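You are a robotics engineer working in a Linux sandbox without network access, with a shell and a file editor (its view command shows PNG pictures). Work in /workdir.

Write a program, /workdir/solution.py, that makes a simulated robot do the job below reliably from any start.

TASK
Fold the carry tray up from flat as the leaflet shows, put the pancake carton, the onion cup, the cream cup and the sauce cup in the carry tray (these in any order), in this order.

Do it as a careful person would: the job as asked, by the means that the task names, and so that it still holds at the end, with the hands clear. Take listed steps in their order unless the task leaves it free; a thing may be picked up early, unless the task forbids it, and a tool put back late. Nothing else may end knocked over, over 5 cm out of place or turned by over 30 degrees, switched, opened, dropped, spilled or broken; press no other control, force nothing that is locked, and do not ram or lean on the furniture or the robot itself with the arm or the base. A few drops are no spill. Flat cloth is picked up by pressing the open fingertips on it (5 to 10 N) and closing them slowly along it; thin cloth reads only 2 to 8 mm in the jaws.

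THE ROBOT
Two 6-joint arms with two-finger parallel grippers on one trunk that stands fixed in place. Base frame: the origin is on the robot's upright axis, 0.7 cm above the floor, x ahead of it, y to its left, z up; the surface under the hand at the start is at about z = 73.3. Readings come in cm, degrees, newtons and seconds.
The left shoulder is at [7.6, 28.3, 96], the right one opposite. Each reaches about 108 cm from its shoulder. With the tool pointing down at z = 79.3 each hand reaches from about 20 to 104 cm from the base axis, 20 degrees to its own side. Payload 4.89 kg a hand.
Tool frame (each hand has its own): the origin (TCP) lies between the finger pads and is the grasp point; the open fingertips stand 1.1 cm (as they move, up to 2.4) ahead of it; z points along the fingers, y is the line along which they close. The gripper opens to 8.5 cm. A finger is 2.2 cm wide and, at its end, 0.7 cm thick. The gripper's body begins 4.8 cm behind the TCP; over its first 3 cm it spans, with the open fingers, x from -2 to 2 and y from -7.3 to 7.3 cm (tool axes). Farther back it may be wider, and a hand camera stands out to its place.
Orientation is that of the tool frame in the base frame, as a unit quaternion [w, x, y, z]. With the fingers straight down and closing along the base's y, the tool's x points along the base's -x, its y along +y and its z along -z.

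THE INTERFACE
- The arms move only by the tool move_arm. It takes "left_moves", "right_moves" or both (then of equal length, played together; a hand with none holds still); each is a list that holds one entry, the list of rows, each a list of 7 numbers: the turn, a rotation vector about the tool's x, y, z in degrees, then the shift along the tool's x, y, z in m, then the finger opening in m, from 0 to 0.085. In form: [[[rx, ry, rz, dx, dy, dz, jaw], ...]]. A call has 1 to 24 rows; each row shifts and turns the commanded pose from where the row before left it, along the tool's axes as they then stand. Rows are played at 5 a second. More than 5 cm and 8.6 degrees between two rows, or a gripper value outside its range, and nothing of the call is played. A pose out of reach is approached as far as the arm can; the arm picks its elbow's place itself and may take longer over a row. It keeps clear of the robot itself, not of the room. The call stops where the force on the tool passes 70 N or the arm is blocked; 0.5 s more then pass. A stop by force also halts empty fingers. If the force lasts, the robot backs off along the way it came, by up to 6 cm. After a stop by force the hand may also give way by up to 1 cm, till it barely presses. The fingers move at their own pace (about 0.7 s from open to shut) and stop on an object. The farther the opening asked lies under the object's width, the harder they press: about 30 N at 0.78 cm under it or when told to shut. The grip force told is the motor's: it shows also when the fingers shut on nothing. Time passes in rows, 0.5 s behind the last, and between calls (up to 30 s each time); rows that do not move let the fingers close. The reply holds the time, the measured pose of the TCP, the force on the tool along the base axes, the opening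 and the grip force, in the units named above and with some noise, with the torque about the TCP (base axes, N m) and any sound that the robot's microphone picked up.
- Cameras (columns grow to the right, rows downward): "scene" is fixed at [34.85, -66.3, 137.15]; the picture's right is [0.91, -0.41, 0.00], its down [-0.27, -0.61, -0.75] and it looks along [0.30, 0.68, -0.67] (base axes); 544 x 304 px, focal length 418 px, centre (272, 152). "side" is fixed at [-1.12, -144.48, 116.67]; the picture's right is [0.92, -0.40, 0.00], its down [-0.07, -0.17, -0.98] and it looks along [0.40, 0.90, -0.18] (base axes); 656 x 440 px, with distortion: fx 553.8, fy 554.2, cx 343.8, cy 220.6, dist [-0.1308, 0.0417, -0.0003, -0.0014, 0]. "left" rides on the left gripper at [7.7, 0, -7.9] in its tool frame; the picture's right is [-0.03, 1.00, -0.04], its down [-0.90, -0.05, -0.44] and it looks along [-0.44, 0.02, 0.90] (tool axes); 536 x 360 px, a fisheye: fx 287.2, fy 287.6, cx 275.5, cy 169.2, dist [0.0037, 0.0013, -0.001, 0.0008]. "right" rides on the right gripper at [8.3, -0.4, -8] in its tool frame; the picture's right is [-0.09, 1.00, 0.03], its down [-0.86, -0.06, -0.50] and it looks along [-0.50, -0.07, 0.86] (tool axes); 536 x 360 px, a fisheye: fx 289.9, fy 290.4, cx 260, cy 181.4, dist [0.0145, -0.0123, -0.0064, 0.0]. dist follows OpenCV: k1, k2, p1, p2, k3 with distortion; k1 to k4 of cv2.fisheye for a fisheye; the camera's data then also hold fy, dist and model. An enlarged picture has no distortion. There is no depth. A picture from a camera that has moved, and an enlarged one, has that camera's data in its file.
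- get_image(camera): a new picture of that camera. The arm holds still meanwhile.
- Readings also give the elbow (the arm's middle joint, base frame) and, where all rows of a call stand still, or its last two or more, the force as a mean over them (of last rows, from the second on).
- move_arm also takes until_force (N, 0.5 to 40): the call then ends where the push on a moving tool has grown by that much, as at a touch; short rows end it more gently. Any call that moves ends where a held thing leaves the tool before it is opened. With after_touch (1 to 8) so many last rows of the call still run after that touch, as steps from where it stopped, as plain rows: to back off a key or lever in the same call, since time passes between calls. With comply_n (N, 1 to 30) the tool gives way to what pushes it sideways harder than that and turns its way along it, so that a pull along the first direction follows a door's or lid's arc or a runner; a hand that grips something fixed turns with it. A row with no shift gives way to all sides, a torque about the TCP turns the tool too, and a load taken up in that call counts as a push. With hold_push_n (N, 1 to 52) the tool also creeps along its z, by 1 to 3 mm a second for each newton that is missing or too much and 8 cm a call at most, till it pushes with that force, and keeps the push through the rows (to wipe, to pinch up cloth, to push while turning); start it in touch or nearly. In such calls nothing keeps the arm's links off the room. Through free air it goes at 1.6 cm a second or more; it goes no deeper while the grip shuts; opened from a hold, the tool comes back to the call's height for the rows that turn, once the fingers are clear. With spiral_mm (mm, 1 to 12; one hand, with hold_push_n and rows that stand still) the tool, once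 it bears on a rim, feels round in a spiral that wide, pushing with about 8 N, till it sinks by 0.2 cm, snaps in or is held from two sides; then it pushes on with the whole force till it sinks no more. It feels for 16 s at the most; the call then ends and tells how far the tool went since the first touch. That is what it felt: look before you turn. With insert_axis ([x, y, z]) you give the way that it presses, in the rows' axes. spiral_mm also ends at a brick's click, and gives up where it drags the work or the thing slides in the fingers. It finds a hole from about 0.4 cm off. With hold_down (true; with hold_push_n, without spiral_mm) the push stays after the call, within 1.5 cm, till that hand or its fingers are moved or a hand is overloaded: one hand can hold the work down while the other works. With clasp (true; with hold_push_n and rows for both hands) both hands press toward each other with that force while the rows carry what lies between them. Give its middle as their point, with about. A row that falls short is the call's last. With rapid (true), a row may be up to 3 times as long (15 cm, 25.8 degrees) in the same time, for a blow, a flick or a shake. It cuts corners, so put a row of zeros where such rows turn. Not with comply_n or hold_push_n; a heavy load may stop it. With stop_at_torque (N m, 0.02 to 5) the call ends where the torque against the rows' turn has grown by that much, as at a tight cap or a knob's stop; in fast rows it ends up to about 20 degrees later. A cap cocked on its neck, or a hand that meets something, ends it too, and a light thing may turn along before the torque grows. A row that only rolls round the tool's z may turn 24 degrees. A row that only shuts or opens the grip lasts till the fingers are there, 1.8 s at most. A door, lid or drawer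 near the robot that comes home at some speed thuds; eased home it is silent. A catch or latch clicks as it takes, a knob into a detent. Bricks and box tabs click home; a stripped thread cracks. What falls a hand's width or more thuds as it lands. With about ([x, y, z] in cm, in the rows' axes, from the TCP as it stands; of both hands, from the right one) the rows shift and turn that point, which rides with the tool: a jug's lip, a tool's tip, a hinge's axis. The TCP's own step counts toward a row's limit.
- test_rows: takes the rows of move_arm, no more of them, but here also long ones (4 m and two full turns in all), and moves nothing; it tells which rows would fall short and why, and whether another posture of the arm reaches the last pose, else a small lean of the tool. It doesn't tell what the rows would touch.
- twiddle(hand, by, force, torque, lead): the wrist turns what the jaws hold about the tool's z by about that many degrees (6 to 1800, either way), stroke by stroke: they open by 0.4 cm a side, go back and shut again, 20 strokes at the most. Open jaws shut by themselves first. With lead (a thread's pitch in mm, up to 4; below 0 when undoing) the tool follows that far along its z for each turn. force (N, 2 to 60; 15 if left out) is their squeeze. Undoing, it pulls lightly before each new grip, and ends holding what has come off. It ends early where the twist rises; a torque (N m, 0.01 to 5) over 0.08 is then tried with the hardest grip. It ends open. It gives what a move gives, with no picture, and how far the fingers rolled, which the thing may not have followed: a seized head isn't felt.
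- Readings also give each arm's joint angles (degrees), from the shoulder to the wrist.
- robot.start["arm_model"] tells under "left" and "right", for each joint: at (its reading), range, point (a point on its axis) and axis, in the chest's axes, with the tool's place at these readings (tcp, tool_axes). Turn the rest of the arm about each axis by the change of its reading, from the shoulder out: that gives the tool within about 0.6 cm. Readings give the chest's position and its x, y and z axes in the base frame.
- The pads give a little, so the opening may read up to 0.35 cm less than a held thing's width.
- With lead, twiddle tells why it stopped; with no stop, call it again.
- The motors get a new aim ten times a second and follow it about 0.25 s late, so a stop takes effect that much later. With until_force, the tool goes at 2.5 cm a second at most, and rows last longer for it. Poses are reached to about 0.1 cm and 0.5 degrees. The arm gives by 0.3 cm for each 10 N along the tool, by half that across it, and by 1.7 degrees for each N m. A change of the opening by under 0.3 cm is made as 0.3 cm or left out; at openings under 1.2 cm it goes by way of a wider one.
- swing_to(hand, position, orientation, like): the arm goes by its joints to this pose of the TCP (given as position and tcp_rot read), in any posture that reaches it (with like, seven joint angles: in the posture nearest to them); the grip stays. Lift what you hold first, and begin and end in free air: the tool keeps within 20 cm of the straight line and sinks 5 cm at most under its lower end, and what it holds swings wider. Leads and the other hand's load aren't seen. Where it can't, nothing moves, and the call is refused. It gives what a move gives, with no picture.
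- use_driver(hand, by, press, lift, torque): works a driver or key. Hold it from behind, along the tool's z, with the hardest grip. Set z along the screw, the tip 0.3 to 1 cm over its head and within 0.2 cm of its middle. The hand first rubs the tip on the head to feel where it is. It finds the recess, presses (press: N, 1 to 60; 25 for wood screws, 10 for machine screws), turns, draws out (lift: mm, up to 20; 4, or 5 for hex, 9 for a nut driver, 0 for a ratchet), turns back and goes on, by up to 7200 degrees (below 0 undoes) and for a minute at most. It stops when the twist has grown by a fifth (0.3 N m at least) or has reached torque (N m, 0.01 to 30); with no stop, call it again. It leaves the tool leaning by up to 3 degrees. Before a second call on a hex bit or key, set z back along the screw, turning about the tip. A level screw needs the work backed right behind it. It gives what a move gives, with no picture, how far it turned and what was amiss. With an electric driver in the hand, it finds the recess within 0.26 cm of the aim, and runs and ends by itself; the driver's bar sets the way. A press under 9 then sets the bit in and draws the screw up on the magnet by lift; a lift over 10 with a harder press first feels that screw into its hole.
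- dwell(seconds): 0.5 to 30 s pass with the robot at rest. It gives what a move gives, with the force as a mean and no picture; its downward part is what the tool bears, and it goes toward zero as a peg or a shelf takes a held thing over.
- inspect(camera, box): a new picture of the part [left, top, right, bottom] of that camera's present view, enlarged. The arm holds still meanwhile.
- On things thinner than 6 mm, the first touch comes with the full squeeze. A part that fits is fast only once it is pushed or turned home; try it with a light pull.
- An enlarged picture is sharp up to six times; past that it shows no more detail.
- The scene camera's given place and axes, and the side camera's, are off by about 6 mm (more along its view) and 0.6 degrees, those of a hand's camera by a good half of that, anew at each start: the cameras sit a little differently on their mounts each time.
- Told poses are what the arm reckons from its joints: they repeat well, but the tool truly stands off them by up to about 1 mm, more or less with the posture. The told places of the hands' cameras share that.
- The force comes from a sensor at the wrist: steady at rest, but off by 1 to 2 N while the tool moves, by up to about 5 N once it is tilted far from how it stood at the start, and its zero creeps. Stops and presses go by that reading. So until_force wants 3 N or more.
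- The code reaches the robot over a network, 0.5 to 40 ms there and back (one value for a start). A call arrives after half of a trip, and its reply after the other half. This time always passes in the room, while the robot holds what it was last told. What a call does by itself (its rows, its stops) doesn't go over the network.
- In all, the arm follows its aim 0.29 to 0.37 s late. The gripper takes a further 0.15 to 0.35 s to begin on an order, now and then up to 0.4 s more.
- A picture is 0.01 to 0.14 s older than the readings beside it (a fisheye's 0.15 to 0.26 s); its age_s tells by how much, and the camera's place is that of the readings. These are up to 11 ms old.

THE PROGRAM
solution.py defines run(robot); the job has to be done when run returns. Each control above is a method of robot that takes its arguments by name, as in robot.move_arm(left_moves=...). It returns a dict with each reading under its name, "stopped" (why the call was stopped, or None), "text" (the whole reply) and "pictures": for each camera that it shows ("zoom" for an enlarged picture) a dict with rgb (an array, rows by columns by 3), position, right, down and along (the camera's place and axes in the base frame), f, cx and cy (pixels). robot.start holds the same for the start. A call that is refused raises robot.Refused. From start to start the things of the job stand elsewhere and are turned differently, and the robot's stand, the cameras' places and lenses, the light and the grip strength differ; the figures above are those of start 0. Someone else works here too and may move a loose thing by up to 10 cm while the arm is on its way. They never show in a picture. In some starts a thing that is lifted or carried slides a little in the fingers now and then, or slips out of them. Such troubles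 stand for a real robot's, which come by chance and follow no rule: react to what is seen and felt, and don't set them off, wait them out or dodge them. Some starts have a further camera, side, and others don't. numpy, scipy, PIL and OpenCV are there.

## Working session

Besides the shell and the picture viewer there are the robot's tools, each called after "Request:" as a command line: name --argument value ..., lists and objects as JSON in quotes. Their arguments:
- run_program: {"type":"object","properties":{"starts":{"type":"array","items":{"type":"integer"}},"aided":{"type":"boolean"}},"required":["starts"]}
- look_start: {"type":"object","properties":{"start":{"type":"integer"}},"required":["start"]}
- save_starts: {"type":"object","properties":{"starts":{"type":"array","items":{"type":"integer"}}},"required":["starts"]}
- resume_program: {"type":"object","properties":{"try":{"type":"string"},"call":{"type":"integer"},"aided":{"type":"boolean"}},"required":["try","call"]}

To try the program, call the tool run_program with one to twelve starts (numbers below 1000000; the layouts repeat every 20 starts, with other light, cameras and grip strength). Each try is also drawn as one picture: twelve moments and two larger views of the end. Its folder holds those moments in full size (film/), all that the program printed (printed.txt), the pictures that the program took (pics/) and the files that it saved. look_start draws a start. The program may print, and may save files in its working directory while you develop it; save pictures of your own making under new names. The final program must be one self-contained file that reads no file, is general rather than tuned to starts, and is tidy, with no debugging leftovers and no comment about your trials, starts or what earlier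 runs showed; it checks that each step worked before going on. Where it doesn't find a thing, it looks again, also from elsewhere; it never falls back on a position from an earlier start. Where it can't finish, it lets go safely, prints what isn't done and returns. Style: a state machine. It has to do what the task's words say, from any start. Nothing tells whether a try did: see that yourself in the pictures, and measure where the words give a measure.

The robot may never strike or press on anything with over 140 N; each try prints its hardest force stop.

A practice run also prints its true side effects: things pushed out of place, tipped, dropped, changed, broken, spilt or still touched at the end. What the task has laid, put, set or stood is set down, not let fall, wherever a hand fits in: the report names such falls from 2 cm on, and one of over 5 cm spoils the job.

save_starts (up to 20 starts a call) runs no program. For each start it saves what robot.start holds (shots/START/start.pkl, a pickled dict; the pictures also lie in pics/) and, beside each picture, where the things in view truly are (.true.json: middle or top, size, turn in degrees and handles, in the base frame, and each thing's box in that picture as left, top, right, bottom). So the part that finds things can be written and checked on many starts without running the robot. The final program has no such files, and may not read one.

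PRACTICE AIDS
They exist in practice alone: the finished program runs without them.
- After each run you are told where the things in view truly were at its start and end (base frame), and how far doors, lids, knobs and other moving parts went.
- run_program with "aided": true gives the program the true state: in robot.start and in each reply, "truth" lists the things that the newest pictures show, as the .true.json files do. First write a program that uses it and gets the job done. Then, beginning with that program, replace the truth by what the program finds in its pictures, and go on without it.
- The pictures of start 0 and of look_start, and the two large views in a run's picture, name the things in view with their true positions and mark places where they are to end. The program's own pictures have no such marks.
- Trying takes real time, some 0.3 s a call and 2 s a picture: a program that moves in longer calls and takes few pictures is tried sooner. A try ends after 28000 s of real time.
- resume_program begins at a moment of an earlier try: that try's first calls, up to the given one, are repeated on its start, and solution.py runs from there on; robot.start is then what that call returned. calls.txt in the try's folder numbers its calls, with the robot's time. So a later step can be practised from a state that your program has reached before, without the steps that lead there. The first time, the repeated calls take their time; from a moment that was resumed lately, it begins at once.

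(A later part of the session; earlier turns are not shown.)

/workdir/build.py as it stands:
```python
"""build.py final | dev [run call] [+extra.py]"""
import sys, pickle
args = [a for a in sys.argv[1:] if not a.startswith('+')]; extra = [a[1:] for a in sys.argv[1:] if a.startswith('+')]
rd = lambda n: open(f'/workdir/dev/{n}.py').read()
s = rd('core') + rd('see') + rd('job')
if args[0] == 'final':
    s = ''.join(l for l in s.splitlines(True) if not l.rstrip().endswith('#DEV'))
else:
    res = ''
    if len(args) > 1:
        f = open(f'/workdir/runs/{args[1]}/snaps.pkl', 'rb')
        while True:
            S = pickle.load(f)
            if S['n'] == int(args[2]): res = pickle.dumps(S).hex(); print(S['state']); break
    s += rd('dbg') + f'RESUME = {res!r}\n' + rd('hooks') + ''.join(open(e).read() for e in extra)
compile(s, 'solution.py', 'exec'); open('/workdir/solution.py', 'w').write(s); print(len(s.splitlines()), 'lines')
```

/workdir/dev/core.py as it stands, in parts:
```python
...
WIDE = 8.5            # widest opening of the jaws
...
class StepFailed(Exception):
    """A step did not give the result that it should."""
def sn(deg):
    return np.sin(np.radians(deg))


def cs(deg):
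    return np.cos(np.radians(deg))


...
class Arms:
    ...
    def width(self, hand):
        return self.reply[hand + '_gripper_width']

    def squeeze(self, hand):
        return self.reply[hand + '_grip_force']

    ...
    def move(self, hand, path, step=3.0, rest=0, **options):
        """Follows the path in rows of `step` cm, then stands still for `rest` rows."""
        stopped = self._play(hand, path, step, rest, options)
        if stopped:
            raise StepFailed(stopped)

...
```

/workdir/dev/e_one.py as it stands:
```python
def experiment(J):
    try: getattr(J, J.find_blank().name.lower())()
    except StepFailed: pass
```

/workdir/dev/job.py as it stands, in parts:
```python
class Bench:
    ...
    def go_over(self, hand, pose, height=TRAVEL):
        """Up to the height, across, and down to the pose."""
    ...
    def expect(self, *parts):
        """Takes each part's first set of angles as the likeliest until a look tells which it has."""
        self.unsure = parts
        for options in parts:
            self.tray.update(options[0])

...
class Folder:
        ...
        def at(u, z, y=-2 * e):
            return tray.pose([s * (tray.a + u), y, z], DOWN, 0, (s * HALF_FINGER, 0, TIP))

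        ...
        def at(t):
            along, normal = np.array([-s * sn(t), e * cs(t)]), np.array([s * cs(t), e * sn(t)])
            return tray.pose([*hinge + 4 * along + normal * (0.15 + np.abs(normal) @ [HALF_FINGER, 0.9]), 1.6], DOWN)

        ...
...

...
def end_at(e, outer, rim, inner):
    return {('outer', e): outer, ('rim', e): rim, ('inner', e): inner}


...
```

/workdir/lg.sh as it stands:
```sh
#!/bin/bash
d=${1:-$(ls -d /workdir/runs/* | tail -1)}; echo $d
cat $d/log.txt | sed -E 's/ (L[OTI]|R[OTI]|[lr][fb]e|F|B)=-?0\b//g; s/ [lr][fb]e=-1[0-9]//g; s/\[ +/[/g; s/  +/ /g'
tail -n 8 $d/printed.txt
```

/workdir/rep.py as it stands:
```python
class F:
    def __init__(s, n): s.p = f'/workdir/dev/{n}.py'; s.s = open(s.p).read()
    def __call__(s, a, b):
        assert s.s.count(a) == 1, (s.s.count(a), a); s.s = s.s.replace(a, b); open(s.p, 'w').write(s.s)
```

Request:
resume_program --try "034_start35" --call 180 --aided true

```text
start 35: the program ran to its end; ended at 567 s after 28 calls; force stops 0; side effects: none; picture: runs/035_start35/film.png
truly, at the start (base frame, cm): carry tray middle [59.0, -6.3, 74.0], turned -107.0 degrees; pancake carton middle [48.2, 26.0, 75.9], turned 160.0 degrees; carry tray inside top [59.5, -6.4, 74.1], turned -107.0 degrees; onion cup middle [70.1, 26.0, 75.5], turned -107.0 degrees; cream cup middle [45.5, -30.3, 75.5], turned -139.0 degrees; sauce cup middle [56.2, -33.3, 75.5], turned -101.0 degrees; carry tray right inner wall middle [54.0, -23.2, 74.0], turned to 0.0 degrees (shut 90.0, open 0.0); carry tray right wall top middle [54.8, -20.4, 74.0], turned to 0.0 degrees (shut 90.0, open 0.0); carry tray right outer wall middle [55.7, -17.6, 74.0], turned to 0.0 degrees (shut 90.0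, open 0.0); carry tray right back ear middle [65.6, -21.3, 74.0], turned to 0.0 degrees (shut 90.0, open 0.0); carry tray left front ear middle [52.5, 8.7, 74.0], turned to 0.0 degrees (shut 90.0, open 0.0); carry tray left inner wall middle [64.1, 10.6, 74.0], turned to 0.0 degrees (shut 90.0, open 0.0); carry tray right front ear middle [45.3, -15.3, 74.0], turned to 0.0 degrees (shut 90.0, open 0.0); carry tray left wall top middle [63.3, 7.8, 74.0], turned to 0.0 degrees (shut 90.0, open 0.0); carry tray left outer wall middle [62.4, 5.0, 74.0], turned to 0.0 degrees (shut 90.0, open 0.0); carry tray left back ear middle [72.8, 2.7, 74.0], turned to 0.0 degrees (shut 90.0, open 0.0)
truly, at the end (base frame, cm): carry tray middle [58.8, -6.2, 74.0], turned -105.0 degrees; pancake carton middle [48.2, 26.0, 75.9], turned 160.0 degrees; carry tray inside top [59.3, -6.3, 74.1], turned -105.0 degrees; onion cup middle [70.1, 26.0, 75.5], turned -107.0 degrees; cream cup middle [45.5, -30.3, 75.5], turned -139.0 degrees; sauce cup middle [56.2, -33.3, 75.5], turned -101.0 degrees; carry tray right wall top middle [56.5, -14.8, 79.1], turned to 93.2 degrees (shut 90.0, open 0.0); carry tray left wall top middle [61.2, 2.4, 79.1], turned to 95.0 degrees (shut 90.0, open 0.0); carry tray front wall middle [50.9, -4.0, 76.6], turned to 89.2 degrees (shut 90.0, open 0.0); carry tray right inner wall middle [56.6, -14.4, 76.6], turned to 86.0 degrees (shut 90.0, open 0.0); carry tray left inner wall middle [61.1, 2.1, 76.5], turned to 85.4 degrees (shut 90.0, open 0.0); carry tray right outer wall middle [56.4, -15.1, 76.6], turned to 89.5 degrees (shut 90.0, open 0.0); carry tray back wall middle [66.7, -8.4, 76.6], turned to 89.3 degrees (shut 90.0, open 0.0); carry tray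 left outer wall middle [61.3, 2.7, 76.6], turned to 89.5 degrees (shut 90.0, open 0.0); carry tray right front ear middle [52.1, -13.6, 76.5], turned to 89.6 degrees (shut 90.0, open 0.0); carry tray left front ear middle [56.8, 3.6, 76.5], turned to 89.7 degrees (shut 90.0, open 0.0)
truly, parts that move: carry tray right inner wall turns from 90 (shut) to 0 (open) degrees: 0 at the start, 0 to 139.2 on the way, 86 at the end; carry tray right wall top turns from 90 (shut) to 0 (open) degrees: 0 at the start, 0 to 95.1 on the way, 93.2 at the end; carry tray right outer wall turns from 90 (shut) to 0 (open) degrees: 0 at the start, 0 to 90.5 on the way, 89.5 at the end; carry tray right back ear turns from 90 (shut) to 0 (open) degrees: 0 at the start, -27.9 to 144.9 on the way, 89.6 at the end; carry tray left front ear turns from 90 (shut) to 0 (open) degrees: 0 at the start, -25.8 to 141.3 on the way, 89.7 at the end; carry tray left inner wall turns from 90 (shut) to 0 (open) degrees: 0 at the start, 0 to 140.8 on the way, 85.4 at the end; carry tray right front ear turns from 90 (shut) to 0 (open) degrees: 0 at the start, -25.8 to 144.2 on the way, 89.6 at the end; carry tray left wall top turns from 90 (shut) to 0 (open) degrees: 0 at the start, -0.7 to 95.1 on the way, 95 at the end
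```

```bash
cd /workdir && ./lg.sh | grep -v " press " | cut -c1-150;  python3 build.py dev 034_start35 216 +dev/e_one.py
```

```text
/workdir/runs/035_start35
== STATE roll_end call 180
504 r #181 hold>brace [-0.21 -5.02 0.45] F [0.5 0.6 30.4] F=88 B=88 lfe=83 lbe=86 rfe=90 rbe=90 LI=60 RO=90 RT=93 RI=86 T=(58.5, -6.3, -106.0) 
513 l #183 roll_end [-4.31 11.04 3.84] F [0.2 1.9 0.4] lfe=89 LO=85 
518 l #184 roll_end [-4.28 13.52 3.53] F [-1. 0.9 0.5] w 4.8 0.1 
522 l #185 roll_end [-4.32 7.94 5.16] F [-0.9 2.2 -1.6] w 4.8 0.2 LO=80 LT=5 LI=86 
524 l #186 roll_end [-4.22 8.69 3.55] F [-1.8 -7.3 9.8] w 5.0 5.7 lbe=89 LO=82 LT=9 LI=119 
526 l #187 roll_end [-4.26 8.15 3.42] F [0.9 0.1 3. ] w 2.76 1.3 LO=88 LI=130 
528 l #188 roll_end [-4.32 8.08 2.26] F [2.9 -0.5 -0.2] w 2.44 5.8 LO=90 LI=141 stopped in row 5 (left hand): the held thing left the tool; the comman
530 l #189 roll_end [-4.24 8.17 2. ] F [-0.1 -3.5 7.8] w 2.32 2.6 LT=16 LI=138 
533 l #190 roll_end [-4.26 8.47 1.61] F [-1.1 -5.5 8.3] w 1.68 6.7 LT=36 LI=130 
535 l #191 roll_end [-4.26 8.74 1.39] F [-1. -5.8 4.7] w 1.16 8.7 LT=51 LI=124 
537 r #192 let_go [-0.5 -5.09 2.69] F [0.2 -0. -0.7] LT=55 LI=122 T=(58.6, -6.3, -106.0) 
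540 r #194 press_tabs [4.36 8.61 6.69] F [0.4 -4. 1. ] LT=57 T=(58.6, -6.2, -106.0) 
542 r #195 press_tabs [4.27 8.68 5.75] F [-2.2 -1.5 8.4] LI=120 
550 l #200 press_tabs [-4.32 8.88 1.26] F [0.3 -0.4 0.6] w 2.04 0.0 T=(58.8, -6.2, -105.0) 
554 r #202 press_tabs [4.39 8.74 5.35] F [-5.7 -4.8 37.8] 
557 r #203 press_tabs [4.29 8.51 8.34] F [1.1 -2.7 -2.2] 
559 r #204 press_tabs [0.08 -3.96 9.92] F [-0.7 -0.4 -0.7] 
561 l #205 roll_end [-4.28 8.91 8.2 ] F [-0.3 -0.1 -0.1] w 2.04 0.0 
 SEE v0 roll_end>overview q0.97 err [0.08 0.15 0. ] -0.3 B=91/89 LO=89/90 LT=92/95 LI=88/85 F=88/89 RO=89/90 RT=92/93 RI=88/86 lbe=87/90 rbe=82/90 lfe
roll_end
1297 lines
```

Request:
resume_program --try "034_start35" --call 216 --aided true

```text
start 35: the program ran to its end; ended at 673 s after 36 calls; force stops 0; side effects: none; picture: runs/036_start35/film.png
truly, at the start (base frame, cm): carry tray middle [59.0, -6.3, 74.0], turned -107.0 degrees; pancake carton middle [48.2, 26.0, 75.9], turned 160.0 degrees; carry tray inside top [59.5, -6.4, 74.1], turned -107.0 degrees; onion cup middle [70.1, 26.0, 75.5], turned -107.0 degrees; cream cup middle [45.5, -30.3, 75.5], turned -139.0 degrees; sauce cup middle [56.2, -33.3, 75.5], turned -101.0 degrees; carry tray right inner wall middle [54.0, -23.2, 74.0], turned to 0.0 degrees (shut 90.0, open 0.0); carry tray right wall top middle [54.8, -20.4, 74.0], turned to 0.0 degrees (shut 90.0, open 0.0); carry tray right outer wall middle [55.7, -17.6, 74.0], turned to 0.0 degrees (shut 90.0, open 0.0); carry tray right back ear middle [65.6, -21.3, 74.0], turned to 0.0 degrees (shut 90.0, open 0.0); carry tray left front ear middle [52.5, 8.7, 74.0], turned to 0.0 degrees (shut 90.0, open 0.0); carry tray left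 inner wall middle [64.1, 10.6, 74.0], turned to 0.0 degrees (shut 90.0, open 0.0); carry tray right front ear middle [45.3, -15.3, 74.0], turned to 0.0 degrees (shut 90.0, open 0.0); carry tray left wall top middle [63.3, 7.8, 74.0], turned to 0.0 degrees (shut 90.0, open 0.0); carry tray left outer wall middle [62.4, 5.0, 74.0], turned to 0.0 degrees (shut 90.0, open 0.0); carry tray left back ear middle [72.8, 2.7, 74.0], turned to 0.0 degrees (shut 90.0, open 0.0)
truly, at the end (base frame, cm): carry tray middle [59.1, -5.8, 74.0], turned -106.0 degrees; pancake carton middle [48.2, 26.0, 75.9], turned 160.0 degrees; carry tray inside top [59.5, -6.0, 74.1], turned -106.0 degrees; onion cup middle [70.1, 26.0, 75.5], turned -107.0 degrees; cream cup middle [45.5, -30.3, 75.5], turned -139.0 degrees; sauce cup middle [56.2, -33.3, 75.5], turned -101.0 degrees; carry tray right wall top middle [56.6, -14.4, 79.1], turned to 93.1 degrees (shut 90.0, open 0.0); carry tray left inner wall middle [62.3, 5.1, 79.4], turned to 93.1 degrees (shut 90.0, open 0.0); carry tray front wall middle [51.3, -3.6, 76.6], turned to 90.6 degrees (shut 90.0, open 0.0); carry tray right inner wall middle [56.7, -14.0, 76.6], turned to 86.1 degrees (shut 90.0, open 0.0); carry tray back wall middle [66.8, -8.1, 76.6], turned to 91.3 degrees (shut 90.0, open 0.0); carry tray right outer wall middle [56.5, -14.7, 76.6], turned to 89.5 degrees (shut 90.0, open 0.0); carry tray left front ear middle [57.3, 4.1, 76.4], turned to 87.8 degrees (shut 90.0, open 0.0); carry tray left back ear middle [65.9, 1.5, 76.3], turned to 88.5 degrees (shut 90.0, open 0.0); carry tray left wall top middle [62.8, 6.9, 77.7], turned to 10.2 degrees (shut 90.0, open 0.0); carry tray left outer wall middle [62.2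, 4.9, 75.7], turned to 41.8 degrees (shut 90.0, open 0.0)
truly, parts that move: carry tray right inner wall turns from 90 (shut) to 0 (open) degrees: 0 at the start, 0 to 86.1 on the way, 86.1 at the end; carry tray right wall top turns from 90 (shut) to 0 (open) degrees: 0 at the start, 0 to 93.3 on the way, 93.1 at the end; carry tray right outer wall turns from 90 (shut) to 0 (open) degrees: 0 at the start, 0 to 89.5 on the way, 89.5 at the end; carry tray right back ear turns from 90 (shut) to 0 (open) degrees: 0 at the start, 0 to 89.7 on the way, 89.7 at the end; carry tray left front ear turns from 90 (shut) to 0 (open) degrees: 0 at the start, 0 to 98.6 on the way, 87.8 at the end; carry tray left inner wall turns from 90 (shut) to 0 (open) degrees: 0 at the start, 0 to 154.7 on the way, 93.1 at the end; carry tray right front ear turns from 90 (shut) to 0 (open) degrees: 0 at the start, 0 to 89.7 on the way, 89.7 at the end; carry tray left wall top turns from 90 (shut) to 0 (open) degrees: 0 at the start, 0 to 23.7 on the way, 10.2 at the end
```

```bash
cd /workdir && ./lg.sh | grep -v " press " | cut -c1-150
```

```text
/workdir/runs/036_start35
== STATE roll_end call 216
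 SEE v0 hold>look q0.98 err [-0.01 0.12 0. ] 0.5 B=92/91 LO=35/37 LT=21/10 LI=86/93 F=91/90 RO=91/90 RT=92/93 RI=88/86 lbe=89/88 rbe=82 lfe=85/87 rfe=
596 r #220 hold [0.05 -4.94 0.51] F [0.2 0.8 -0.2] F=90 B=91 lfe=87 lbe=88 LO=37 LT=10 LI=93 RO=90 RT=93 RI=86 T=(58.9, -5.6, -107.0) stopped in row 1
598 r #221 hold>brace [0.03 -4.92 0.48] F [-5.8 -2.8 26.5] 
600 r #222 hold>brace [0.04 -4.92 0.48] F [-0.8 -1.7 29.2] 
 SEE v1 hold>look q0.99 err [0.01 0.12 0. ] 0.5 
611 l #226 roll_end [-4.35 11.02 3.89] F [0.3 1.7 1. ] lfe=90 lbe=90 LO=86 
617 l #227 roll_end [-4.29 13.52 3.58] F [-1.1 1. 2. ] w 4.8 0.2 
620 l #228 roll_end [-4.27 8.01 5.38] F [-1.6 8.2 7.8] w 5.08 2.2 lfe=99 lbe=97 LO=53 LT=12 LI=110 
623 l #229 roll_end [-4.24 8.92 3.32] F [0.1 -0.4 4. ] w 5.24 1.8 lfe=88 lbe=89 LO=49 
626 l #230 roll_end [-4.3 8.1 3.64] F [-0.3 2.9 6.7] w 3.44 2.6 lfe=98 lbe=94 LO=54 
628 l #231 roll_end [-4.24 8.2 2.44] F [-1.6 0.7 5.1] w 3.48 12.4 lfe=91 lbe=89 stopped in row 7 (left hand): the held thing left the tool; the comman
630 l #232 roll_end [-4.23 8.23 2.41] F [-3.6 1.3 19.6] w 3.48 11.8 
632 l #233 roll_end [-4.21 8.65 2.16] F [-5.3 0.8 21.2] w 3.52 10.6 lfe=88 LO=50 
634 l #234 roll_end [-4.19 8.98 1.93] F [-4.4 2.8 19.2] w 3.6 10.2 LO=46 
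636 r #235 let_go [-0.13 -5.07 2.56] F [1. 0.2 -1.3] 
640 r #237 press_tabs [4.3 8.62 6.72] F [0.2 -1. -0.8] T=(58.9, -5.9, -107.0) 
642 r #238 press_tabs [4.3 8.68 5.91] F [-2.5 -2.2 11. ] T=(58.9, -6.0, -107.0) 
654 l #242 press_tabs [-4.02 8.96 1.75] F [2.3 0. 2.4] w 3.48 8.9 T=(59.1, -6.0, -106.0) 
658 r #244 press_tabs [4.4 8.79 5.8 ] F [-5.2 -3.8 36.8] LO=42 T=(59.2, -5.9, -106.0) 
661 r #245 press_tabs [4.35 8.53 8.29] F [-0. -0.6 -0.9] LO=40 T=(59.1, -5.9, -106.0) stopped in row 9 (left hand): the held thing left the tool; the 
662 r #246 press_tabs [4.33 8.58 8.78] F [1.2 -2.3 -3.1] T=(59.1, -5.8, -106.0) 
662 r #247 press_tabs [1.53 0.62 9.53] F [0.5 -0.2 -1.2] stopped in row 3 (left hand): the held thing left the tool; the comman
664 r #248 press_tabs [-0.03 -4. 10.03] F [-0.3 -0.2 -1.1] 
666 l #249 roll_end [-4.1 9.01 8.86] F [-0.5 -0.2 0. ] w 3.52 6.8 LO=42 LT=10 LI=93 
 SEE v2 roll_end>overview q0.99 err [-0.02 0.1 0. ] -0.2 
!! FAILED roll_end the tabs of an end wall are not in
```

```bash
cd /workdir && python3 - <<'E'
from rep import F
r=F('job')
a=r.s.index("        bench.go_over(hand, at(-h - 3.5, 1.2, tilt=20))"); b=r.s.index("        arms.move(hand, [at(*arc(t), 4.8, 0.6")
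r(r.s[a:b],'''        def behind(v, z, jaw, tilt):
            """The same for the outer finger, which trails low enough to keep the outer wall from springing back."""
            return at(v + jaw * cs(tilt), z + jaw * sn(tilt), jaw, tilt)

        curled = tray.folds['rim', e] + tray.folds['inner', e] > 80
        bench.go_over(hand, behind(-h - 1.8, 1.3, WIDE, 35) if curled else at(-h - 3.5, 1.2, tilt=20))
        bench.expect([end_at(e, 90, 92, 88)]
                     + [end_at(e, t, *bend) for t in range(14, 80, 5) for bend in ((0, 54), (10, 88), (45, 88))])
        if curled:
            arms.move(hand, [behind(-h - 0.5, 1.3, WIDE, 35), behind(-3, h - 2, WIDE, 45), behind(-0.8, h - 1.5, WIDE, 45)],
                      0.6, rest=10)
            arms.move(hand, [behind(-0.8, h - 1.5, jaw, 45) for jaw in np.linspace(8.1, 4.8, 10)], rest=3)
        else:
            arms.move(hand, [at(-h - 1, 1.4, tilt=20), at(-3.8, h - 2, tilt=10), at(-1.8, h - 1.4)], 0.6, rest=2)
            arms.move(hand, [at(-1.9, h - 1.4, jaw) for jaw in np.linspace(1.2, 4.8, 10)], rest=14)
            over = [(-1.6, h, 10), (-0.8, h + 1.2, 25), (*arc(55), 30), (*arc(70), 30), (3.2, h + 1.3, 30)]
            arms.move(hand, [at(v, z, 4.8, tilt) for v, z, tilt in over], 0.6, rest=2)
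''')
a=r.s.index("        def arc(t):\n            v = 0.11"); b=r.s.index("        def behind(")
arc=r.s[a:b]; r(arc,''); r("        curled = tray", arc+"        curled = tray")
r("if arms.squeeze(hand) < 4:\n            raise StepFailed('an end wall","if arms.squeeze(hand) < 3 or arms.width(hand) > 1.8:\n            raise StepFailed('an end wall")
E
python3 build.py dev 034_start35 216 +dev/e_one.py; for d in runs/034*; do grep -B1 -h "let_go" $d/log.txt | grep roll_end | grep -o " w [0-9.]* [0-9.]*" | tr '\n' ' '; done
```

```text
roll_end
1306 lines
 w 1.11 7.9  w 1.15 8.0  w 1.12 9.2  w 1.12 9.0  w 1.19 8.5  w 1.19 9.5  w 1.19 10.5  w 1.11 9.0  w 1.08 8.1  w 1.08 9.3  w 1.15 10.0  w 1.15 7.9  w 1.2 10.6  w 0.88 0.0  w 0.8 0.0  w 0.8 0.1  w 0.8 0.0  w 0.8 0.1  w 1.06 8.8  w 1.1 8.3 
```

Request:
resume_program --try "034_start35" --call 216 --aided true

```text
start 35: the program ran to its end; ended at 628 s after 16 calls; force stops 0; side effects: carry is still touched; carry left side is still touched; carry left roll is still touched; carry left inner is still touched; picture: runs/037_start35/film.png
truly, at the start (base frame, cm): carry tray middle [59.0, -6.3, 74.0], turned -107.0 degrees; pancake carton middle [48.2, 26.0, 75.9], turned 160.0 degrees; carry tray inside top [59.5, -6.4, 74.1], turned -107.0 degrees; onion cup middle [70.1, 26.0, 75.5], turned -107.0 degrees; cream cup middle [45.5, -30.3, 75.5], turned -139.0 degrees; sauce cup middle [56.2, -33.3, 75.5], turned -101.0 degrees; carry tray right inner wall middle [54.0, -23.2, 74.0], turned to 0.0 degrees (shut 90.0, open 0.0); carry tray right wall top middle [54.8, -20.4, 74.0], turned to 0.0 degrees (shut 90.0, open 0.0); carry tray right outer wall middle [55.7, -17.6, 74.0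], turned to 0.0 degrees (shut 90.0, open 0.0); carry tray right back ear middle [65.6, -21.3, 74.0], turned to 0.0 degrees (shut 90.0, open 0.0); carry tray left front ear middle [52.5, 8.7, 74.0], turned to 0.0 degrees (shut 90.0, open 0.0); carry tray left inner wall middle [64.1, 10.6, 74.0], turned to 0.0 degrees (shut 90.0, open 0.0); carry tray right front ear middle [45.3, -15.3, 74.0], turned to 0.0 degrees (shut 90.0, open 0.0); carry tray left wall top middle [63.3, 7.8, 74.0], turned to 0.0 degrees (shut 90.0, open 0.0); carry tray left outer wall middle [62.4, 5.0, 74.0], turned to 0.0 degrees (shut 90.0, open 0.0); carry tray left back ear middle [72.8, 2.7, 74.0], turned to 0.0 degrees (shut 90.0, open 0.0)
truly, at the end (base frame, cm): carry tray middle [59.0, -5.4, 74.0], turned -107.0 degrees; pancake carton middle [48.2, 26.0, 75.9], turned 160.0 degrees; carry tray inside top [59.4, -5.5, 74.1], turned -107.0 degrees; onion cup middle [70.1, 26.0, 75.5], turned -107.0 degrees; cream cup middle [45.5, -30.3, 75.5], turned -139.0 degrees; sauce cup middle [56.2, -33.3, 75.5], turned -101.0 degrees; carry tray left front ear middle [57.2, 4.4, 76.4], turned to 89.3 degrees (shut 90.0, open 0.0); carry tray right inner wall middle [56.5, -13.6, 76.6], turned to 86.1 degrees (shut 90.0, open 0.0); carry tray right outer wall middle [56.2, -14.3, 76.6], turned to 89.5 degrees (shut 90.0, open 0.0); carry tray left inner wall middle [61.3, 2.1, 78.6], turned to 120.6 degrees (shut 90.0, open 0.0); carry tray right wall top middle [56.3, -13.9, 79.1], turned to 93.2 degrees (shut 90.0, open 0.0); carry tray left wall top middle [61.9, 4.3, 79.4], turned to 4.6 degrees (shut 90.0, open 0.0); carry tray left outer wall middle [61.8, 3.8, 76.5], turned to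 80.2 degrees (shut 90.0, open 0.0); carry tray front wall middle [51.2, -3.0, 76.6], turned to 90.3 degrees (shut 90.0, open 0.0); carry tray left back ear middle [65.8, 1.8, 76.3], turned to 89.5 degrees (shut 90.0, open 0.0); carry tray back wall middle [66.7, -7.8, 76.6], turned to 91.5 degrees (shut 90.0, open 0.0)
truly, parts that move: carry tray right inner wall turns from 90 (shut) to 0 (open) degrees: 0 at the start, 0 to 86.1 on the way, 86.1 at the end; carry tray right wall top turns from 90 (shut) to 0 (open) degrees: 0 at the start, 0 to 93.2 on the way, 93.2 at the end; carry tray right outer wall turns from 90 (shut) to 0 (open) degrees: 0 at the start, 0 to 89.5 on the way, 89.5 at the end; carry tray right back ear turns from 90 (shut) to 0 (open) degrees: 0 at the start, 0 to 0 on the way, 0 at the end; carry tray left front ear turns from 90 (shut) to 0 (open) degrees: 0 at the start, 0 to 89.6 on the way, 89.3 at the end; carry tray left inner wall turns from 90 (shut) to 0 (open) degrees: 0 at the start, 0 to 120.6 on the way, 120.6 at the end; carry tray right front ear turns from 90 (shut) to 0 (open) degrees: 0 at the start, 0 to 0 on the way, 0 at the end; carry tray left wall top turns from 90 (shut) to 0 (open) degrees: 0 at the start, 0 to 10.5 on the way, 4.6 at the end
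```

```bash
cd /workdir && ./lg.sh | grep -v " press " | tail -n +7 | cut -c1-150
```

```text
 SEE v1 hold>look q0.98 err [0.01 0.12 0. ] 0.5 
612 l #226 roll_end [-4.34 6.11 5.83] F [-1.8 3.2 -1.8] w 8.52 0.1 lfe=89 LO=77 
616 l #227 roll_end [-4.33 8.15 5.31] F [-1.5 2.7 -2.4] w 4.88 0.6 
618 l #228 roll_end [-4.29 8.55 3.58] F [0.1 -12.8 8.6] w 5.28 13.8 LO=72 LI=110 T=(58.9, -5.5, -107.0) 
621 l #229 roll_end [-4.29 8.17 3.63] F [0.8 2.4 5.3] w 5.28 30.1 LO=76 
624 l #230 roll_end [-4.24 8.05 2.69] F [-3.1 -2.3 20.9] w 5.0 28.3 lbe=90 LO=78 LT=6 LI=117 
626 l #231 roll_end [-4.18 7.99 2.31] F [-2.1 -10.7 20.9] w 4.96 27.7 LI=120 
628 l #232 roll_end [-4.16 7.95 2.18] F [0.3 -20.7 18.5] w 4.84 24.3 LO=80 T=(59.0, -5.4, -107.0) 
!! FAILED roll_end an end wall is not between the fingers
```

```bash
cd /workdir && python3 - <<'E'
from rep import F
r=F('job')
r("h, x = tray.h, np.copysign(4.3, e * tray.yaw)","h, x, span = tray.h, np.copysign(4.3, e * tray.yaw), 4.3")
r("behind(-0.8, h - 1.5, WIDE, 45)","behind(-0.3, h - 1.2, WIDE, 45)")
r("behind(-0.8, h - 1.5, jaw, 45) for jaw in np.linspace(8.1, 4.8, 10)","behind(-0.3, h - 1.2, jaw, 45) for jaw in np.linspace(8.1, span, 10)")
r("np.linspace(1.2, 4.8, 10)], rest=14","np.linspace(1.2, span, 9)], rest=15")
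r("at(v, z, 4.8, tilt)","at(v, z, span, tilt)")
r("at(*arc(t), 4.8, 0.6","at(*arc(t), span, 0.6")
r("np.linspace(4.4, v + 0.4, 5)","np.linspace(span, v + 0.4, 5)[1:]")
E
python3 build.py dev 034_start35 216 +dev/e_one.py
```

```text
roll_end
1306 lines
```

Request:
resume_program --try "034_start35" --call 216 --aided true

```text
start 35: the program ran to its end; ended at 663 s after 35 calls; force stops 0; side effects: none; picture: runs/038_start35/film.png
truly, at the start (base frame, cm): carry tray middle [59.0, -6.3, 74.0], turned -107.0 degrees; pancake carton middle [48.2, 26.0, 75.9], turned 160.0 degrees; carry tray inside top [59.5, -6.4, 74.1], turned -107.0 degrees; onion cup middle [70.1, 26.0, 75.5], turned -107.0 degrees; cream cup middle [45.5, -30.3, 75.5], turned -139.0 degrees; sauce cup middle [56.2, -33.3, 75.5], turned -101.0 degrees; carry tray right inner wall middle [54.0, -23.2, 74.0], turned to 0.0 degrees (shut 90.0, open 0.0); carry tray right wall top middle [54.8, -20.4, 74.0], turned to 0.0 degrees (shut 90.0, open 0.0); carry tray right outer wall middle [55.7, -17.6, 74.0], turned to 0.0 degrees (shut 90.0, open 0.0); carry tray right back ear middle [65.6, -21.3, 74.0], turned to 0.0 degrees (shut 90.0, open 0.0); carry tray left front ear middle [52.5, 8.7, 74.0], turned to 0.0 degrees (shut 90.0, open 0.0); carry tray left inner wall middle [64.1, 10.6, 74.0], turned to 0.0 degrees (shut 90.0, open 0.0); carry tray right front ear middle [45.3, -15.3, 74.0], turned to 0.0 degrees (shut 90.0, open 0.0); carry tray left wall top middle [63.3, 7.8, 74.0], turned to 0.0 degrees (shut 90.0, open 0.0); carry tray left outer wall middle [62.4, 5.0, 74.0], turned to 0.0 degrees (shut 90.0, open 0.0); carry tray left back ear middle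 [72.8, 2.7, 74.0], turned to 0.0 degrees (shut 90.0, open 0.0)
truly, at the end (base frame, cm): carry tray middle [59.2, -5.5, 74.0], turned -106.0 degrees; pancake carton middle [48.2, 26.0, 75.9], turned 160.0 degrees; carry tray inside top [59.6, -5.6, 74.1], turned -106.0 degrees; onion cup middle [70.1, 26.0, 75.5], turned -107.0 degrees; cream cup middle [45.5, -30.3, 75.5], turned -139.0 degrees; sauce cup middle [56.2, -33.3, 75.5], turned -101.0 degrees; carry tray right wall top middle [56.8, -14.1, 79.1], turned to 93.1 degrees (shut 90.0, open 0.0); carry tray left wall top middle [61.6, 3.1, 79.1], turned to 93.5 degrees (shut 90.0, open 0.0); carry tray front wall middle [51.3, -3.3, 76.6], turned to 90.6 degrees (shut 90.0, open 0.0); carry tray right inner wall middle [56.9, -13.7, 76.6], turned to 86.1 degrees (shut 90.0, open 0.0); carry tray left inner wall middle [61.5, 2.7, 76.6], turned to 85.7 degrees (shut 90.0, open 0.0); carry tray right outer wall middle [56.7, -14.4, 76.6], turned to 89.5 degrees (shut 90.0, open 0.0); carry tray back wall middle [67.0, -7.7, 76.6], turned to 90.7 degrees (shut 90.0, open 0.0); carry tray left outer wall middle [61.7, 3.4, 76.6], turned to 89.5 degrees (shut 90.0, open 0.0); carry tray left front ear middle [57.2, 4.3, 76.4], turned to 89.7 degrees (shut 90.0, open 0.0); carry tray left back ear middle [65.9, 1.9, 76.4], turned to 89.7 degrees (shut 90.0, open 0.0)
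truly, parts that move: carry tray right inner wall turns from 90 (shut) to 0 (open) degrees: 0 at the start, 0 to 86.1 on the way, 86.1 at the end; carry tray right wall top turns from 90 (shut) to 0 (open) degrees: 0 at the start, 0 to 93.2 on the way, 93.1 at the end; carry tray right outer wall turns from 90 (shut) to 0 (open) degrees: 0 at the start, 0 to 89.5 on the way, 89.5 at the end; carry tray right back ear turns from 90 (shut) to 0 (open) degrees: 0 at the start, 0 to 0 on the way, 0 at the end; carry tray left front ear turns from 90 (shut) to 0 (open) degrees: 0 at the start, 0 to 90.1 on the way, 89.7 at the end; carry tray left inner wall turns from 90 (shut) to 0 (open) degrees: 0 at the start, 0 to 137.6 on the way, 85.7 at the end; carry tray right front ear turns from 90 (shut) to 0 (open) degrees: 0 at the start, 0 to 0 on the way, 0 at the end; carry tray left wall top turns from 90 (shut) to 0 (open) degrees: 0 at the start, 0 to 95.1 on the way, 93.5 at the end
```

```bash
cd /workdir && ./lg.sh | grep -v " press " | tail -n +7 | cut -c1-150; python3 build.py dev 034_start35 180 +dev/e_one.py
```

```text
 SEE v1 hold>look q0.98 err [0.02 0.16 0. ] 0.5 
612 l #226 roll_end [-4.31 5.68 6.11] F [-1.2 3.9 -2. ] w 8.52 0.6 lfe=89 lbe=90 LO=84 
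616 l #227 roll_end [-4.26 7.94 5.48] F [-0.8 3.2 -1.9] w 4.4 1.4 
618 l #228 roll_end [-4.26 8.29 4.04] F [-3.3 -11.1 17.2] w 4.64 8.3 LO=76 LI=112 
620 l #229 roll_end [-4.32 8.17 3.37] F [-0.4 0.8 6.7] w 2.84 0.7 LO=87 LT=12 LI=127 
622 l #230 roll_end [-4.24 8.19 2.19] F [2.1 0.1 0.4] w 2.24 2.2 LO=90 LT=17 LI=138 stopped in row 6 (left hand): the held thing left the tool; the co
624 l #231 roll_end [-4.25 8.2 1.96] F [0.1 -0.3 6.8] w 2.24 2.6 LT=19 
626 l #232 roll_end [-4.23 8.48 1.65] F [-1.2 -3.8 9.1] w 1.72 8.1 LT=35 LI=131 
628 l #233 roll_end [-4.23 8.76 1.38] F [0.7 -6. 5. ] w 1.12 10.0 LT=50 LI=126 
631 r #234 let_go [-0.19 -5.09 2.6 ] F [-0.2 0.4 -1.1] LT=55 LI=123 T=(58.9, -5.5, -107.0) 
634 r #236 press_tabs [4.33 8.57 6.77] F [1.6 -3.4 0.8] T=(58.9, -5.5, -106.0) 
636 r #237 press_tabs [4.35 8.69 5.78] F [-0.2 -1.3 9.3] LT=58 LI=121 T=(59.0, -5.5, -106.0) 
646 l #243 press_tabs [-4.33 8.82 1.27] F [0.3 0.6 -0.7] w 2.04 0.0 T=(59.2, -5.5, -106.0) 
650 r #245 press_tabs [4.42 8.76 5.37] F [-4.2 -4.1 37.7] 
653 r #246 press_tabs [4.37 8.54 8.35] F [2.3 -2.5 -2.5] 
654 r #247 press_tabs [-0.01 -3.97 9.86] F [-0.3 -0.3 -0.8] 
657 l #248 roll_end [-4.31 8.88 8.25] F [-0.3 -1. 0. ] w 2.04 0.0 
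 SEE v2 roll_end>overview q0.97 err [-0.04 0.23 0. ] 0.3 LO=89/90 LT=92/94
roll_end
1306 lines
```

Request:
resume_program --try "034_start35" --call 180 --aided true

```text
start 35: the program ran to its end; ended at 568 s after 28 calls; force stops 0; side effects: none; picture: runs/039_start35/film.png
truly, at the start (base frame, cm): carry tray middle [59.0, -6.3, 74.0], turned -107.0 degrees; pancake carton middle [48.2, 26.0, 75.9], turned 160.0 degrees; carry tray inside top [59.5, -6.4, 74.1], turned -107.0 degrees; onion cup middle [70.1, 26.0, 75.5], turned -107.0 degrees; cream cup middle [45.5, -30.3, 75.5], turned -139.0 degrees; sauce cup middle [56.2, -33.3, 75.5], turned -101.0 degrees; carry tray right inner wall middle [54.0, -23.2, 74.0], turned to 0.0 degrees (shut 90.0, open 0.0); carry tray right wall top middle [54.8, -20.4, 74.0], turned to 0.0 degrees (shut 90.0, open 0.0); carry tray right outer wall middle [55.7, -17.6, 74.0], turned to 0.0 degrees (shut 90.0, open 0.0); carry tray right back ear middle [65.6, -21.3, 74.0], turned to 0.0 degrees (shut 90.0, open 0.0); carry tray left front ear middle [52.5, 8.7, 74.0], turned to 0.0 degrees (shut 90.0, open 0.0); carry tray left inner wall middle [64.1, 10.6, 74.0], turned to 0.0 degrees (shut 90.0, open 0.0); carry tray right front ear middle [45.3, -15.3, 74.0], turned to 0.0 degrees (shut 90.0, open 0.0); carry tray left wall top middle [63.3, 7.8, 74.0], turned to 0.0 degrees (shut 90.0, open 0.0); carry tray left outer wall middle [62.4, 5.0, 74.0], turned to 0.0 degrees (shut 90.0, open 0.0); carry tray left back ear middle [72.8, 2.7, 74.0], turned to 0.0 degrees (shut 90.0, open 0.0)
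truly, at the end (base frame, cm): carry tray middle [58.8, -6.2, 74.0], turned -105.0 degrees; pancake carton middle [48.2, 26.0, 75.9], turned 160.0 degrees; carry tray inside top [59.3, -6.3, 74.1], turned -105.0 degrees; onion cup middle [70.1, 26.0, 75.5], turned -107.0 degrees; cream cup middle [45.5, -30.3, 75.5], turned -139.0 degrees; sauce cup middle [56.2, -33.3, 75.5], turned -101.0 degrees; carry tray right wall top middle [56.5, -14.8, 79.1], turned to 93.2 degrees (shut 90.0, open 0.0); carry tray left wall top middle [61.2, 2.4, 79.1], turned to 95.0 degrees (shut 90.0, open 0.0); carry tray front wall middle [50.9, -4.1, 76.6], turned to 89.3 degrees (shut 90.0, open 0.0); carry tray right inner wall middle [56.6, -14.4, 76.6], turned to 86.0 degrees (shut 90.0, open 0.0); carry tray left inner wall middle [61.1, 2.1, 76.5], turned to 85.5 degrees (shut 90.0, open 0.0); carry tray right outer wall middle [56.4, -15.1, 76.6], turned to 89.5 degrees (shut 90.0, open 0.0); carry tray back wall middle [66.7, -8.4, 76.6], turned to 89.3 degrees (shut 90.0, open 0.0); carry tray left outer wall middle [61.3, 2.7, 76.6], turned to 89.5 degrees (shut 90.0, open 0.0); carry tray right front ear middle [52.1, -13.6, 76.5], turned to 89.6 degrees (shut 90.0, open 0.0); carry tray left front ear middle [56.8, 3.6, 76.5], turned to 89.7 degrees (shut 90.0, open 0.0)
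truly, parts that move: carry tray right inner wall turns from 90 (shut) to 0 (open) degrees: 0 at the start, 0 to 86 on the way, 86 at the end; carry tray right wall top turns from 90 (shut) to 0 (open) degrees: 0 at the start, 0 to 93.3 on the way, 93.2 at the end; carry tray right outer wall turns from 90 (shut) to 0 (open) degrees: 0 at the start, 0 to 89.5 on the way, 89.5 at the end; carry tray right back ear turns from 90 (shut) to 0 (open) degrees: 0 at the start, 0 to 89.6 on the way, 89.6 at the end; carry tray left front ear turns from 90 (shut) to 0 (open) degrees: 0 at the start, 0 to 90.1 on the way, 89.7 at the end; carry tray left inner wall turns from 90 (shut) to 0 (open) degrees: 0 at the start, 0 to 140.2 on the way, 85.5 at the end; carry tray right front ear turns from 90 (shut) to 0 (open) degrees: 0 at the start, 0 to 89.6 on the way, 89.6 at the end; carry tray left wall top turns from 90 (shut) to 0 (open) degrees: 0 at the start, 0 to 95.1 on the way, 95 at the end
```

```bash
cd /workdir && ./lg.sh | grep -v " press" | tail -n +4 | cut -c1-150
```

```text
513 l #183 roll_end [-4.28 11.1 3.82] F [0.2 1.6 -0.6] lfe=89 LO=85 
518 l #184 roll_end [-4.3 13.29 3.6 ] F [-0.3 1.4 0.8] w 4.28 0.0 
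522 l #185 roll_end [-4.33 7.8 5.27] F [-1.4 2.2 -1.1] w 4.32 0.3 LO=83 LT=5 LI=85 
524 l #186 roll_end [-4.29 8.63 3.45] F [-0.4 -5.6 6.1] w 4.44 3.6 lbe=89 LT=9 LI=122 
526 l #187 roll_end [-4.28 8.11 3.45] F [0.2 -2. 3.6] w 3.0 3.3 LO=86 LT=6 LI=130 
528 l #188 roll_end [-4.29 8.13 2.42] F [2.8 0.2 0.4] w 2.32 3.4 LO=90 LT=11 LI=140 stopped in row 5 (left hand): the held thing left the tool; the co
530 l #189 roll_end [-4.23 8.18 2.06] F [0.8 -3.1 8.1] w 2.32 3.4 LT=16 LI=138 
532 l #190 roll_end [-4.25 8.48 1.68] F [-1.9 -5.3 9.2] w 1.68 6.8 LT=37 LI=130 
535 l #191 roll_end [-4.2 8.73 1.44] F [-0. -5.4 5.3] w 1.12 9.0 LT=52 LI=124 
538 r #192 let_go [-0.5 -5.1 2.64] F [0.8 -0.1 -0.8] LT=49 LI=126 T=(58.6, -6.1, -106.0) 
562 l #205 roll_end [-4.24 8.88 8.16] F [-0.4 -0.4 0.1] w 2.04 0.1 
 SEE v0 roll_end>overview q0.98 err [0.04 0.18 0. ] -0.3 B=91/89 LO=89/90 LT=92/95 LI=88/86 F=88/89 RO=89/90 RT=92/93 RI=88/86 lbe=87/90 rbe=82/90 lfe
```

```bash
cd /workdir && python3 build.py dev
```

```text
1303 lines
```

Request:
run_program --starts '[21,23,25,26,28,30,31,32,34,36,38,39]' --aided true

```text
start 21: the program ran to its end; ended at 853 s after 347 calls; force stops 0; side effects: none; picture: runs/040_start21/film.png
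truly, at the start (base frame, cm): carry tray middle [51.2, 24.8, 74.0], turned -82.0 degrees; pancake carton middle [42.1, 48.8, 75.9], turned 174.0 degrees; carry tray inside top [51.5, 24.8, 74.1], turned -82.0 degrees; onion cup middle [58.5, 52.2, 75.5], turned -94.0 degrees; cream cup middle [55.4, -8.6, 75.5], turned -37.0 degrees; sauce cup middle [66.3, -9.8, 75.5], turned -56.0 degrees; carry tray left inner wall middle [48.5, 43.0, 74.0], turned to 0.0 degrees (shut 90.0, open 0.0); carry tray right inner wall middle [53.8, 6.6, 74.0], turned to 0.0 degrees (shut 90.0, open 0.0); carry tray left wall top middle [48.9, 40.0, 74.0], turned to 0.0 degrees (shut 90.0, open 0.0); carry tray right wall top middle [53.4, 9.5, 74.0], turned to 0.0 degrees (shut 90.0, open 0.0); carry tray left back ear middle [58.7, 38.5, 74.0], turned to 0.0 degrees (shut 90.0, open 0.0); carry tray right outer wall middle [53.0, 12.4, 74.0], turned to 0.0 degrees (shut 90.0, open 0.0); carry tray left outer wall middle [49.4, 37.1, 74.0], turned to 0.0 degrees (shut 90.0, open 0.0); carry tray right back ear middle [62.3, 13.7, 74.0], turned to 0.0 degrees (shut 90.0, open 0.0); carry tray right front ear middle [43.7, 11.0, 74.0], turned to 0.0 degrees (shut 90.0, open 0.0); carry tray left front ear middle [40.1, 35.8, 74.0], turned to 0.0 degrees (shut 90.0, open 0.0)
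truly, at the end (base frame, cm): carry tray middle [50.9, 24.3, 74.0], turned -83.0 degrees; pancake carton middle [49.2, 21.5, 76.2], turned 97.0 degrees; carry tray inside top [51.2, 24.3, 74.1], turned -83.0 degrees; onion cup middle [48.4, 28.8, 75.8], turned -150.0 degrees; cream cup middle [54.1, 28.4, 75.8], turned -63.0 degrees; sauce cup middle [54.7, 21.4, 75.8], turned -83.0 degrees; carry tray right wall top middle [52.0, 14.9, 79.3], turned to 93.6 degrees (shut 90.0, open 0.0); carry tray left wall top middle [49.7, 33.7, 79.3], turned to 93.3 degrees (shut 90.0, open 0.0); carry tray right outer wall middle [52.1, 14.6, 76.6], turned to 89.5 degrees (shut 90.0, open 0.0); carry tray left outer wall middle [49.7, 34.0, 76.6], turned to 89.5 degrees (shut 90.0, open 0.0); carry tray right front ear middle [48.3, 14.4, 76.5], turned to 89.6 degrees (shut 90.0, open 0.0); carry tray right inner wall middle [52.0, 15.3, 76.6], turned to 85.7 degrees (shut 90.0, open 0.0); carry tray left front ear middle [45.9, 33.2, 76.5], turned to 89.6 degrees (shut 90.0, open 0.0); carry tray right back ear middle [55.8, 15.4, 76.5], turned to 89.6 degrees (shut 90.0, open 0.0); carry tray left inner wall middle [49.8, 33.3, 76.6], turned to 85.9 degrees (shut 90.0, open 0.0); carry tray left back ear middle [53.5, 34.2, 76.5], turned to 89.6 degrees (shut 90.0, open 0.0)
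truly, parts that move: carry tray left inner wall turns from 90 (shut) to 0 (open) degrees: 0 at the start, 0 to 133.2 on the way, 85.9 at the end; carry tray right inner wall turns from 90 (shut) to 0 (open) degrees: 0 at the start, 0 to 136.7 on the way, 85.7 at the end; carry tray left wall top turns from 90 (shut) to 0 (open) degrees: 0 at the start, 0 to 95.3 on the way, 93.3 at the end; carry tray right wall top turns from 90 (shut) to 0 (open) degrees: 0 at the start, 0 to 95.1 on the way, 93.6 at the end; carry tray left back ear turns from 90 (shut) to 0 (open) degrees: 0 at the start, -27.9 to 142.9 on the way, 89.6 at the end; carry tray right outer wall turns from 90 (shut) to 0 (open) degrees: 0 at the start, 0 to 90.6 on the way, 89.5 at the end; carry tray left outer wall turns from 90 (shut) to 0 (open) degrees: 0 at the start, -0.1 to 90.5 on the way, 89.5 at the end; carry tray right back ear turns from 90 (shut) to 0 (open) degrees: 0 at the start, -27.9 to 146.6 on the way, 89.6 at the end
ROLL_END: an end wall is not between the fingers

start 23: the program ran to its end; ended at 744 s after 306 calls; force stops 0; side effects: none; picture: runs/040_start23/film.png
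truly, at the start (base frame, cm): carry tray middle [59.8, -17.8, 73.8], turned 103.0 degrees; pancake carton middle [65.2, 5.3, 75.8], turned 155.0 degrees; carry tray inside top [59.4, -17.8, 74.0], turned 103.0 degrees; onion cup middle [78.7, 10.9, 75.5], turned -92.0 degrees; cream cup middle [49.0, -46.0, 75.5], turned -109.0 degrees; sauce cup middle [60.4, -51.6, 75.5], turned -115.0 degrees; carry tray left back ear middle [53.0, -32.3, 73.8], turned to 0.0 degrees (shut 90.0, open 0.0); carry tray right front ear middle [66.7, -3.2, 73.8], turned to 0.0 degrees (shut 90.0, open 0.0); carry tray right inner wall middle [55.9, -0.3, 73.8], turned to 0.0 degrees (shut 90.0, open 0.0); carry tray right wall top middle [56.5, -3.1, 73.8], turned to 0.0 degrees (shut 90.0, open 0.0); carry tray right outer wall middle [57.2, -5.8, 73.8], turned to 0.0 degrees (shut 90.0, open 0.0); carry tray left inner wall middle [63.8, -35.2, 73.8], turned to 0.0 degrees (shut 90.0, open 0.0); carry tray left wall top middle [63.2, -32.4, 73.8], turned to 0.0 degrees (shut 90.0, open 0.0); carry tray left outer wall middle [62.5, -29.7, 73.8], turned to 0.0 degrees (shut 90.0, open 0.0); carry tray back wall middle [50.1, -20.0, 73.8], turned to 0.0 degrees (shut 90.0, open 0.0); carry tray front wall middle [69.6, -15.5, 73.8], turned to 0.0 degrees (shut 90.0, open 0.0)
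truly, at the end (base frame, cm): carry tray middle [59.8, -17.7, 73.8], turned 102.0 degrees; pancake carton middle [58.1, -20.9, 76.1], turned 102.0 degrees; carry tray inside top [59.4, -17.8, 74.0], turned 102.0 degrees; onion cup middle [56.5, -13.4, 75.8], turned -144.0 degrees; cream cup middle [62.3, -13.6, 75.8], turned -133.0 degrees; sauce cup middle [63.8, -20.6, 75.8], turned -141.0 degrees; carry tray right wall top middle [57.9, -8.5, 78.8], turned to 94.0 degrees (shut 90.0, open 0.0); carry tray left wall top middle [61.7, -26.9, 78.8], turned to 93.4 degrees (shut 90.0, open 0.0); carry tray right outer wall middle [57.9, -8.2, 76.4], turned to 89.4 degrees (shut 90.0, open 0.0); carry tray left outer wall middle [61.8, -27.3, 76.4], turned to 89.4 degrees (shut 90.0, open 0.0); carry tray right back ear middle [53.8, -9.3, 76.3], turned to 89.6 degrees (shut 90.0, open 0.0); carry tray left back ear middle [57.6, -27.8, 76.3], turned to 89.6 degrees (shut 90.0, open 0.0); carry tray right inner wall middle [58.0, -8.9, 76.3], turned to 85.2 degrees (shut 90.0, open 0.0); carry tray left inner wall middle [61.6, -26.6, 76.3], turned to 85.7 degrees (shut 90.0, open 0.0); carry tray right front ear middle [62.0, -7.7, 76.3], turned to 89.6 degrees (shut 90.0, open 0.0); carry tray left front ear middle [65.8, -26.1, 76.3], turned to 89.6 degrees (shut 90.0, open 0.0)
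truly, parts that move: carry tray left back ear turns from 90 (shut) to 0 (open) degrees: 0 at the start, -26.2 to 141.3 on the way, 89.6 at the end; carry tray right front ear turns from 90 (shut) to 0 (open) degrees: 0 at the start, -25.8 to 144.6 on the way, 89.6 at the end; carry tray right inner wall turns from 90 (shut) to 0 (open) degrees: 0 at the start, 0 to 134.3 on the way, 85.2 at the end; carry tray right wall top turns from 90 (shut) to 0 (open) degrees: 0 at the start, 0 to 95.2 on the way, 94 at the end; carry tray right outer wall turns from 90 (shut) to 0 (open) degrees: 0 at the start, 0 to 90.5 on the way, 89.4 at the end; carry tray left inner wall turns from 90 (shut) to 0 (open) degrees: 0 at the start, 0 to 140.9 on the way, 85.7 at the end; carry tray left wall top turns from 90 (shut) to 0 (open) degrees: 0 at the start, 0 to 95.2 on the way, 93.4 at the end; carry tray left outer wall turns from 90 (shut) to 0 (open) degrees: 0 at the start, 0 to 90.6 on the way, 89.4 at the end

start 25: the program ran to its end; ended at 752 s after 309 calls; force stops 1, the hardest at 70 N; side effects: none; picture: runs/040_start25/film.png
truly, at the start (base frame, cm): carry tray middle [59.7, -20.3, 74.4], turned -126.0 degrees; pancake carton middle [65.8, 16.9, 76.2], turned -23.0 degrees; carry tray inside top [60.0, -20.6, 74.5], turned -126.0 degrees; onion cup middle [80.4, 10.4, 75.9], turned -68.0 degrees; cream cup middle [44.7, -48.5, 75.9], turned -75.0 degrees; sauce cup middle [61.7, -51.7, 75.9], turned -113.0 degrees; carry tray right inner wall middle [48.3, -35.9, 74.4], turned to 0.0 degrees (shut 90.0, open 0.0); carry tray right wall top middle [50.0, -33.5, 74.4], turned to 0.0 degrees (shut 90.0, open 0.0); carry tray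 left front ear middle [59.5, -3.1, 74.4], turned to 0.0 degrees (shut 90.0, open 0.0); carry tray right outer wall middle [51.8, -31.1, 74.4], turned to 0.0 degrees (shut 90.0, open 0.0); carry tray right back ear middle [59.8, -37.6, 74.4], turned to 0.0 degrees (shut 90.0, open 0.0); carry tray right front ear middle [43.2, -25.4, 74.4], turned to 0.0 degrees (shut 90.0, open 0.0); carry tray left inner wall middle [71.0, -4.8, 74.4], turned to 0.0 degrees (shut 90.0, open 0.0); carry tray left wall top middle [69.3, -7.1, 74.4], turned to 0.0 degrees (shut 90.0, open 0.0); carry tray left outer wall middle [67.6, -9.5, 74.4], turned to 0.0 degrees (shut 90.0, open 0.0); carry tray front wall middle [51.2, -14.2, 74.4], turned to 0.0 degrees (shut 90.0, open 0.0)
truly, at the end (base frame, cm): carry tray middle [59.0, -20.3, 74.4], turned -125.0 degrees; pancake carton middle [55.4, -20.9, 76.5], turned -125.0 degrees; carry tray inside top [59.4, -20.5, 74.5], turned -125.0 degrees; onion cup middle [59.6, -14.9, 76.2], turned -145.0 degrees; cream cup middle [64.1, -19.2, 76.2], turned -123.0 degrees; sauce cup middle [59.7, -25.1, 76.2], turned -160.0 degrees; carry tray right wall top middle [53.0, -28.7, 79.6], turned to 93.7 degrees (shut 90.0, open 0.0); carry tray left wall top middle [65.0, -11.8, 79.6], turned to 93.4 degrees (shut 90.0, open 0.0); carry tray right outer wall middle [52.8, -29.0, 77.1], turned to 89.5 degrees (shut 90.0, open 0.0); carry tray left outer wall middle [65.2, -11.5, 77.1], turned to 89.5 degrees (shut 90.0, open 0.0); carry tray right front ear middle [49.5, -26.2, 77.0], turned to 89.6 degrees (shut 90.0, open 0.0); carry tray right inner wall middle [53.2, -28.4, 77.0], turned to 85.5 degrees (shut 90.0, open 0.0); carry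 tray left front ear middle [61.5, -9.3, 77.0], turned to 89.6 degrees (shut 90.0, open 0.0); carry tray left inner wall middle [64.8, -12.1, 77.0], turned to 85.8 degrees (shut 90.0, open 0.0); carry tray right back ear middle [56.6, -31.2, 76.9], turned to 89.6 degrees (shut 90.0, open 0.0); carry tray left back ear middle [68.6, -14.3, 76.9], turned to 89.6 degrees (shut 90.0, open 0.0)
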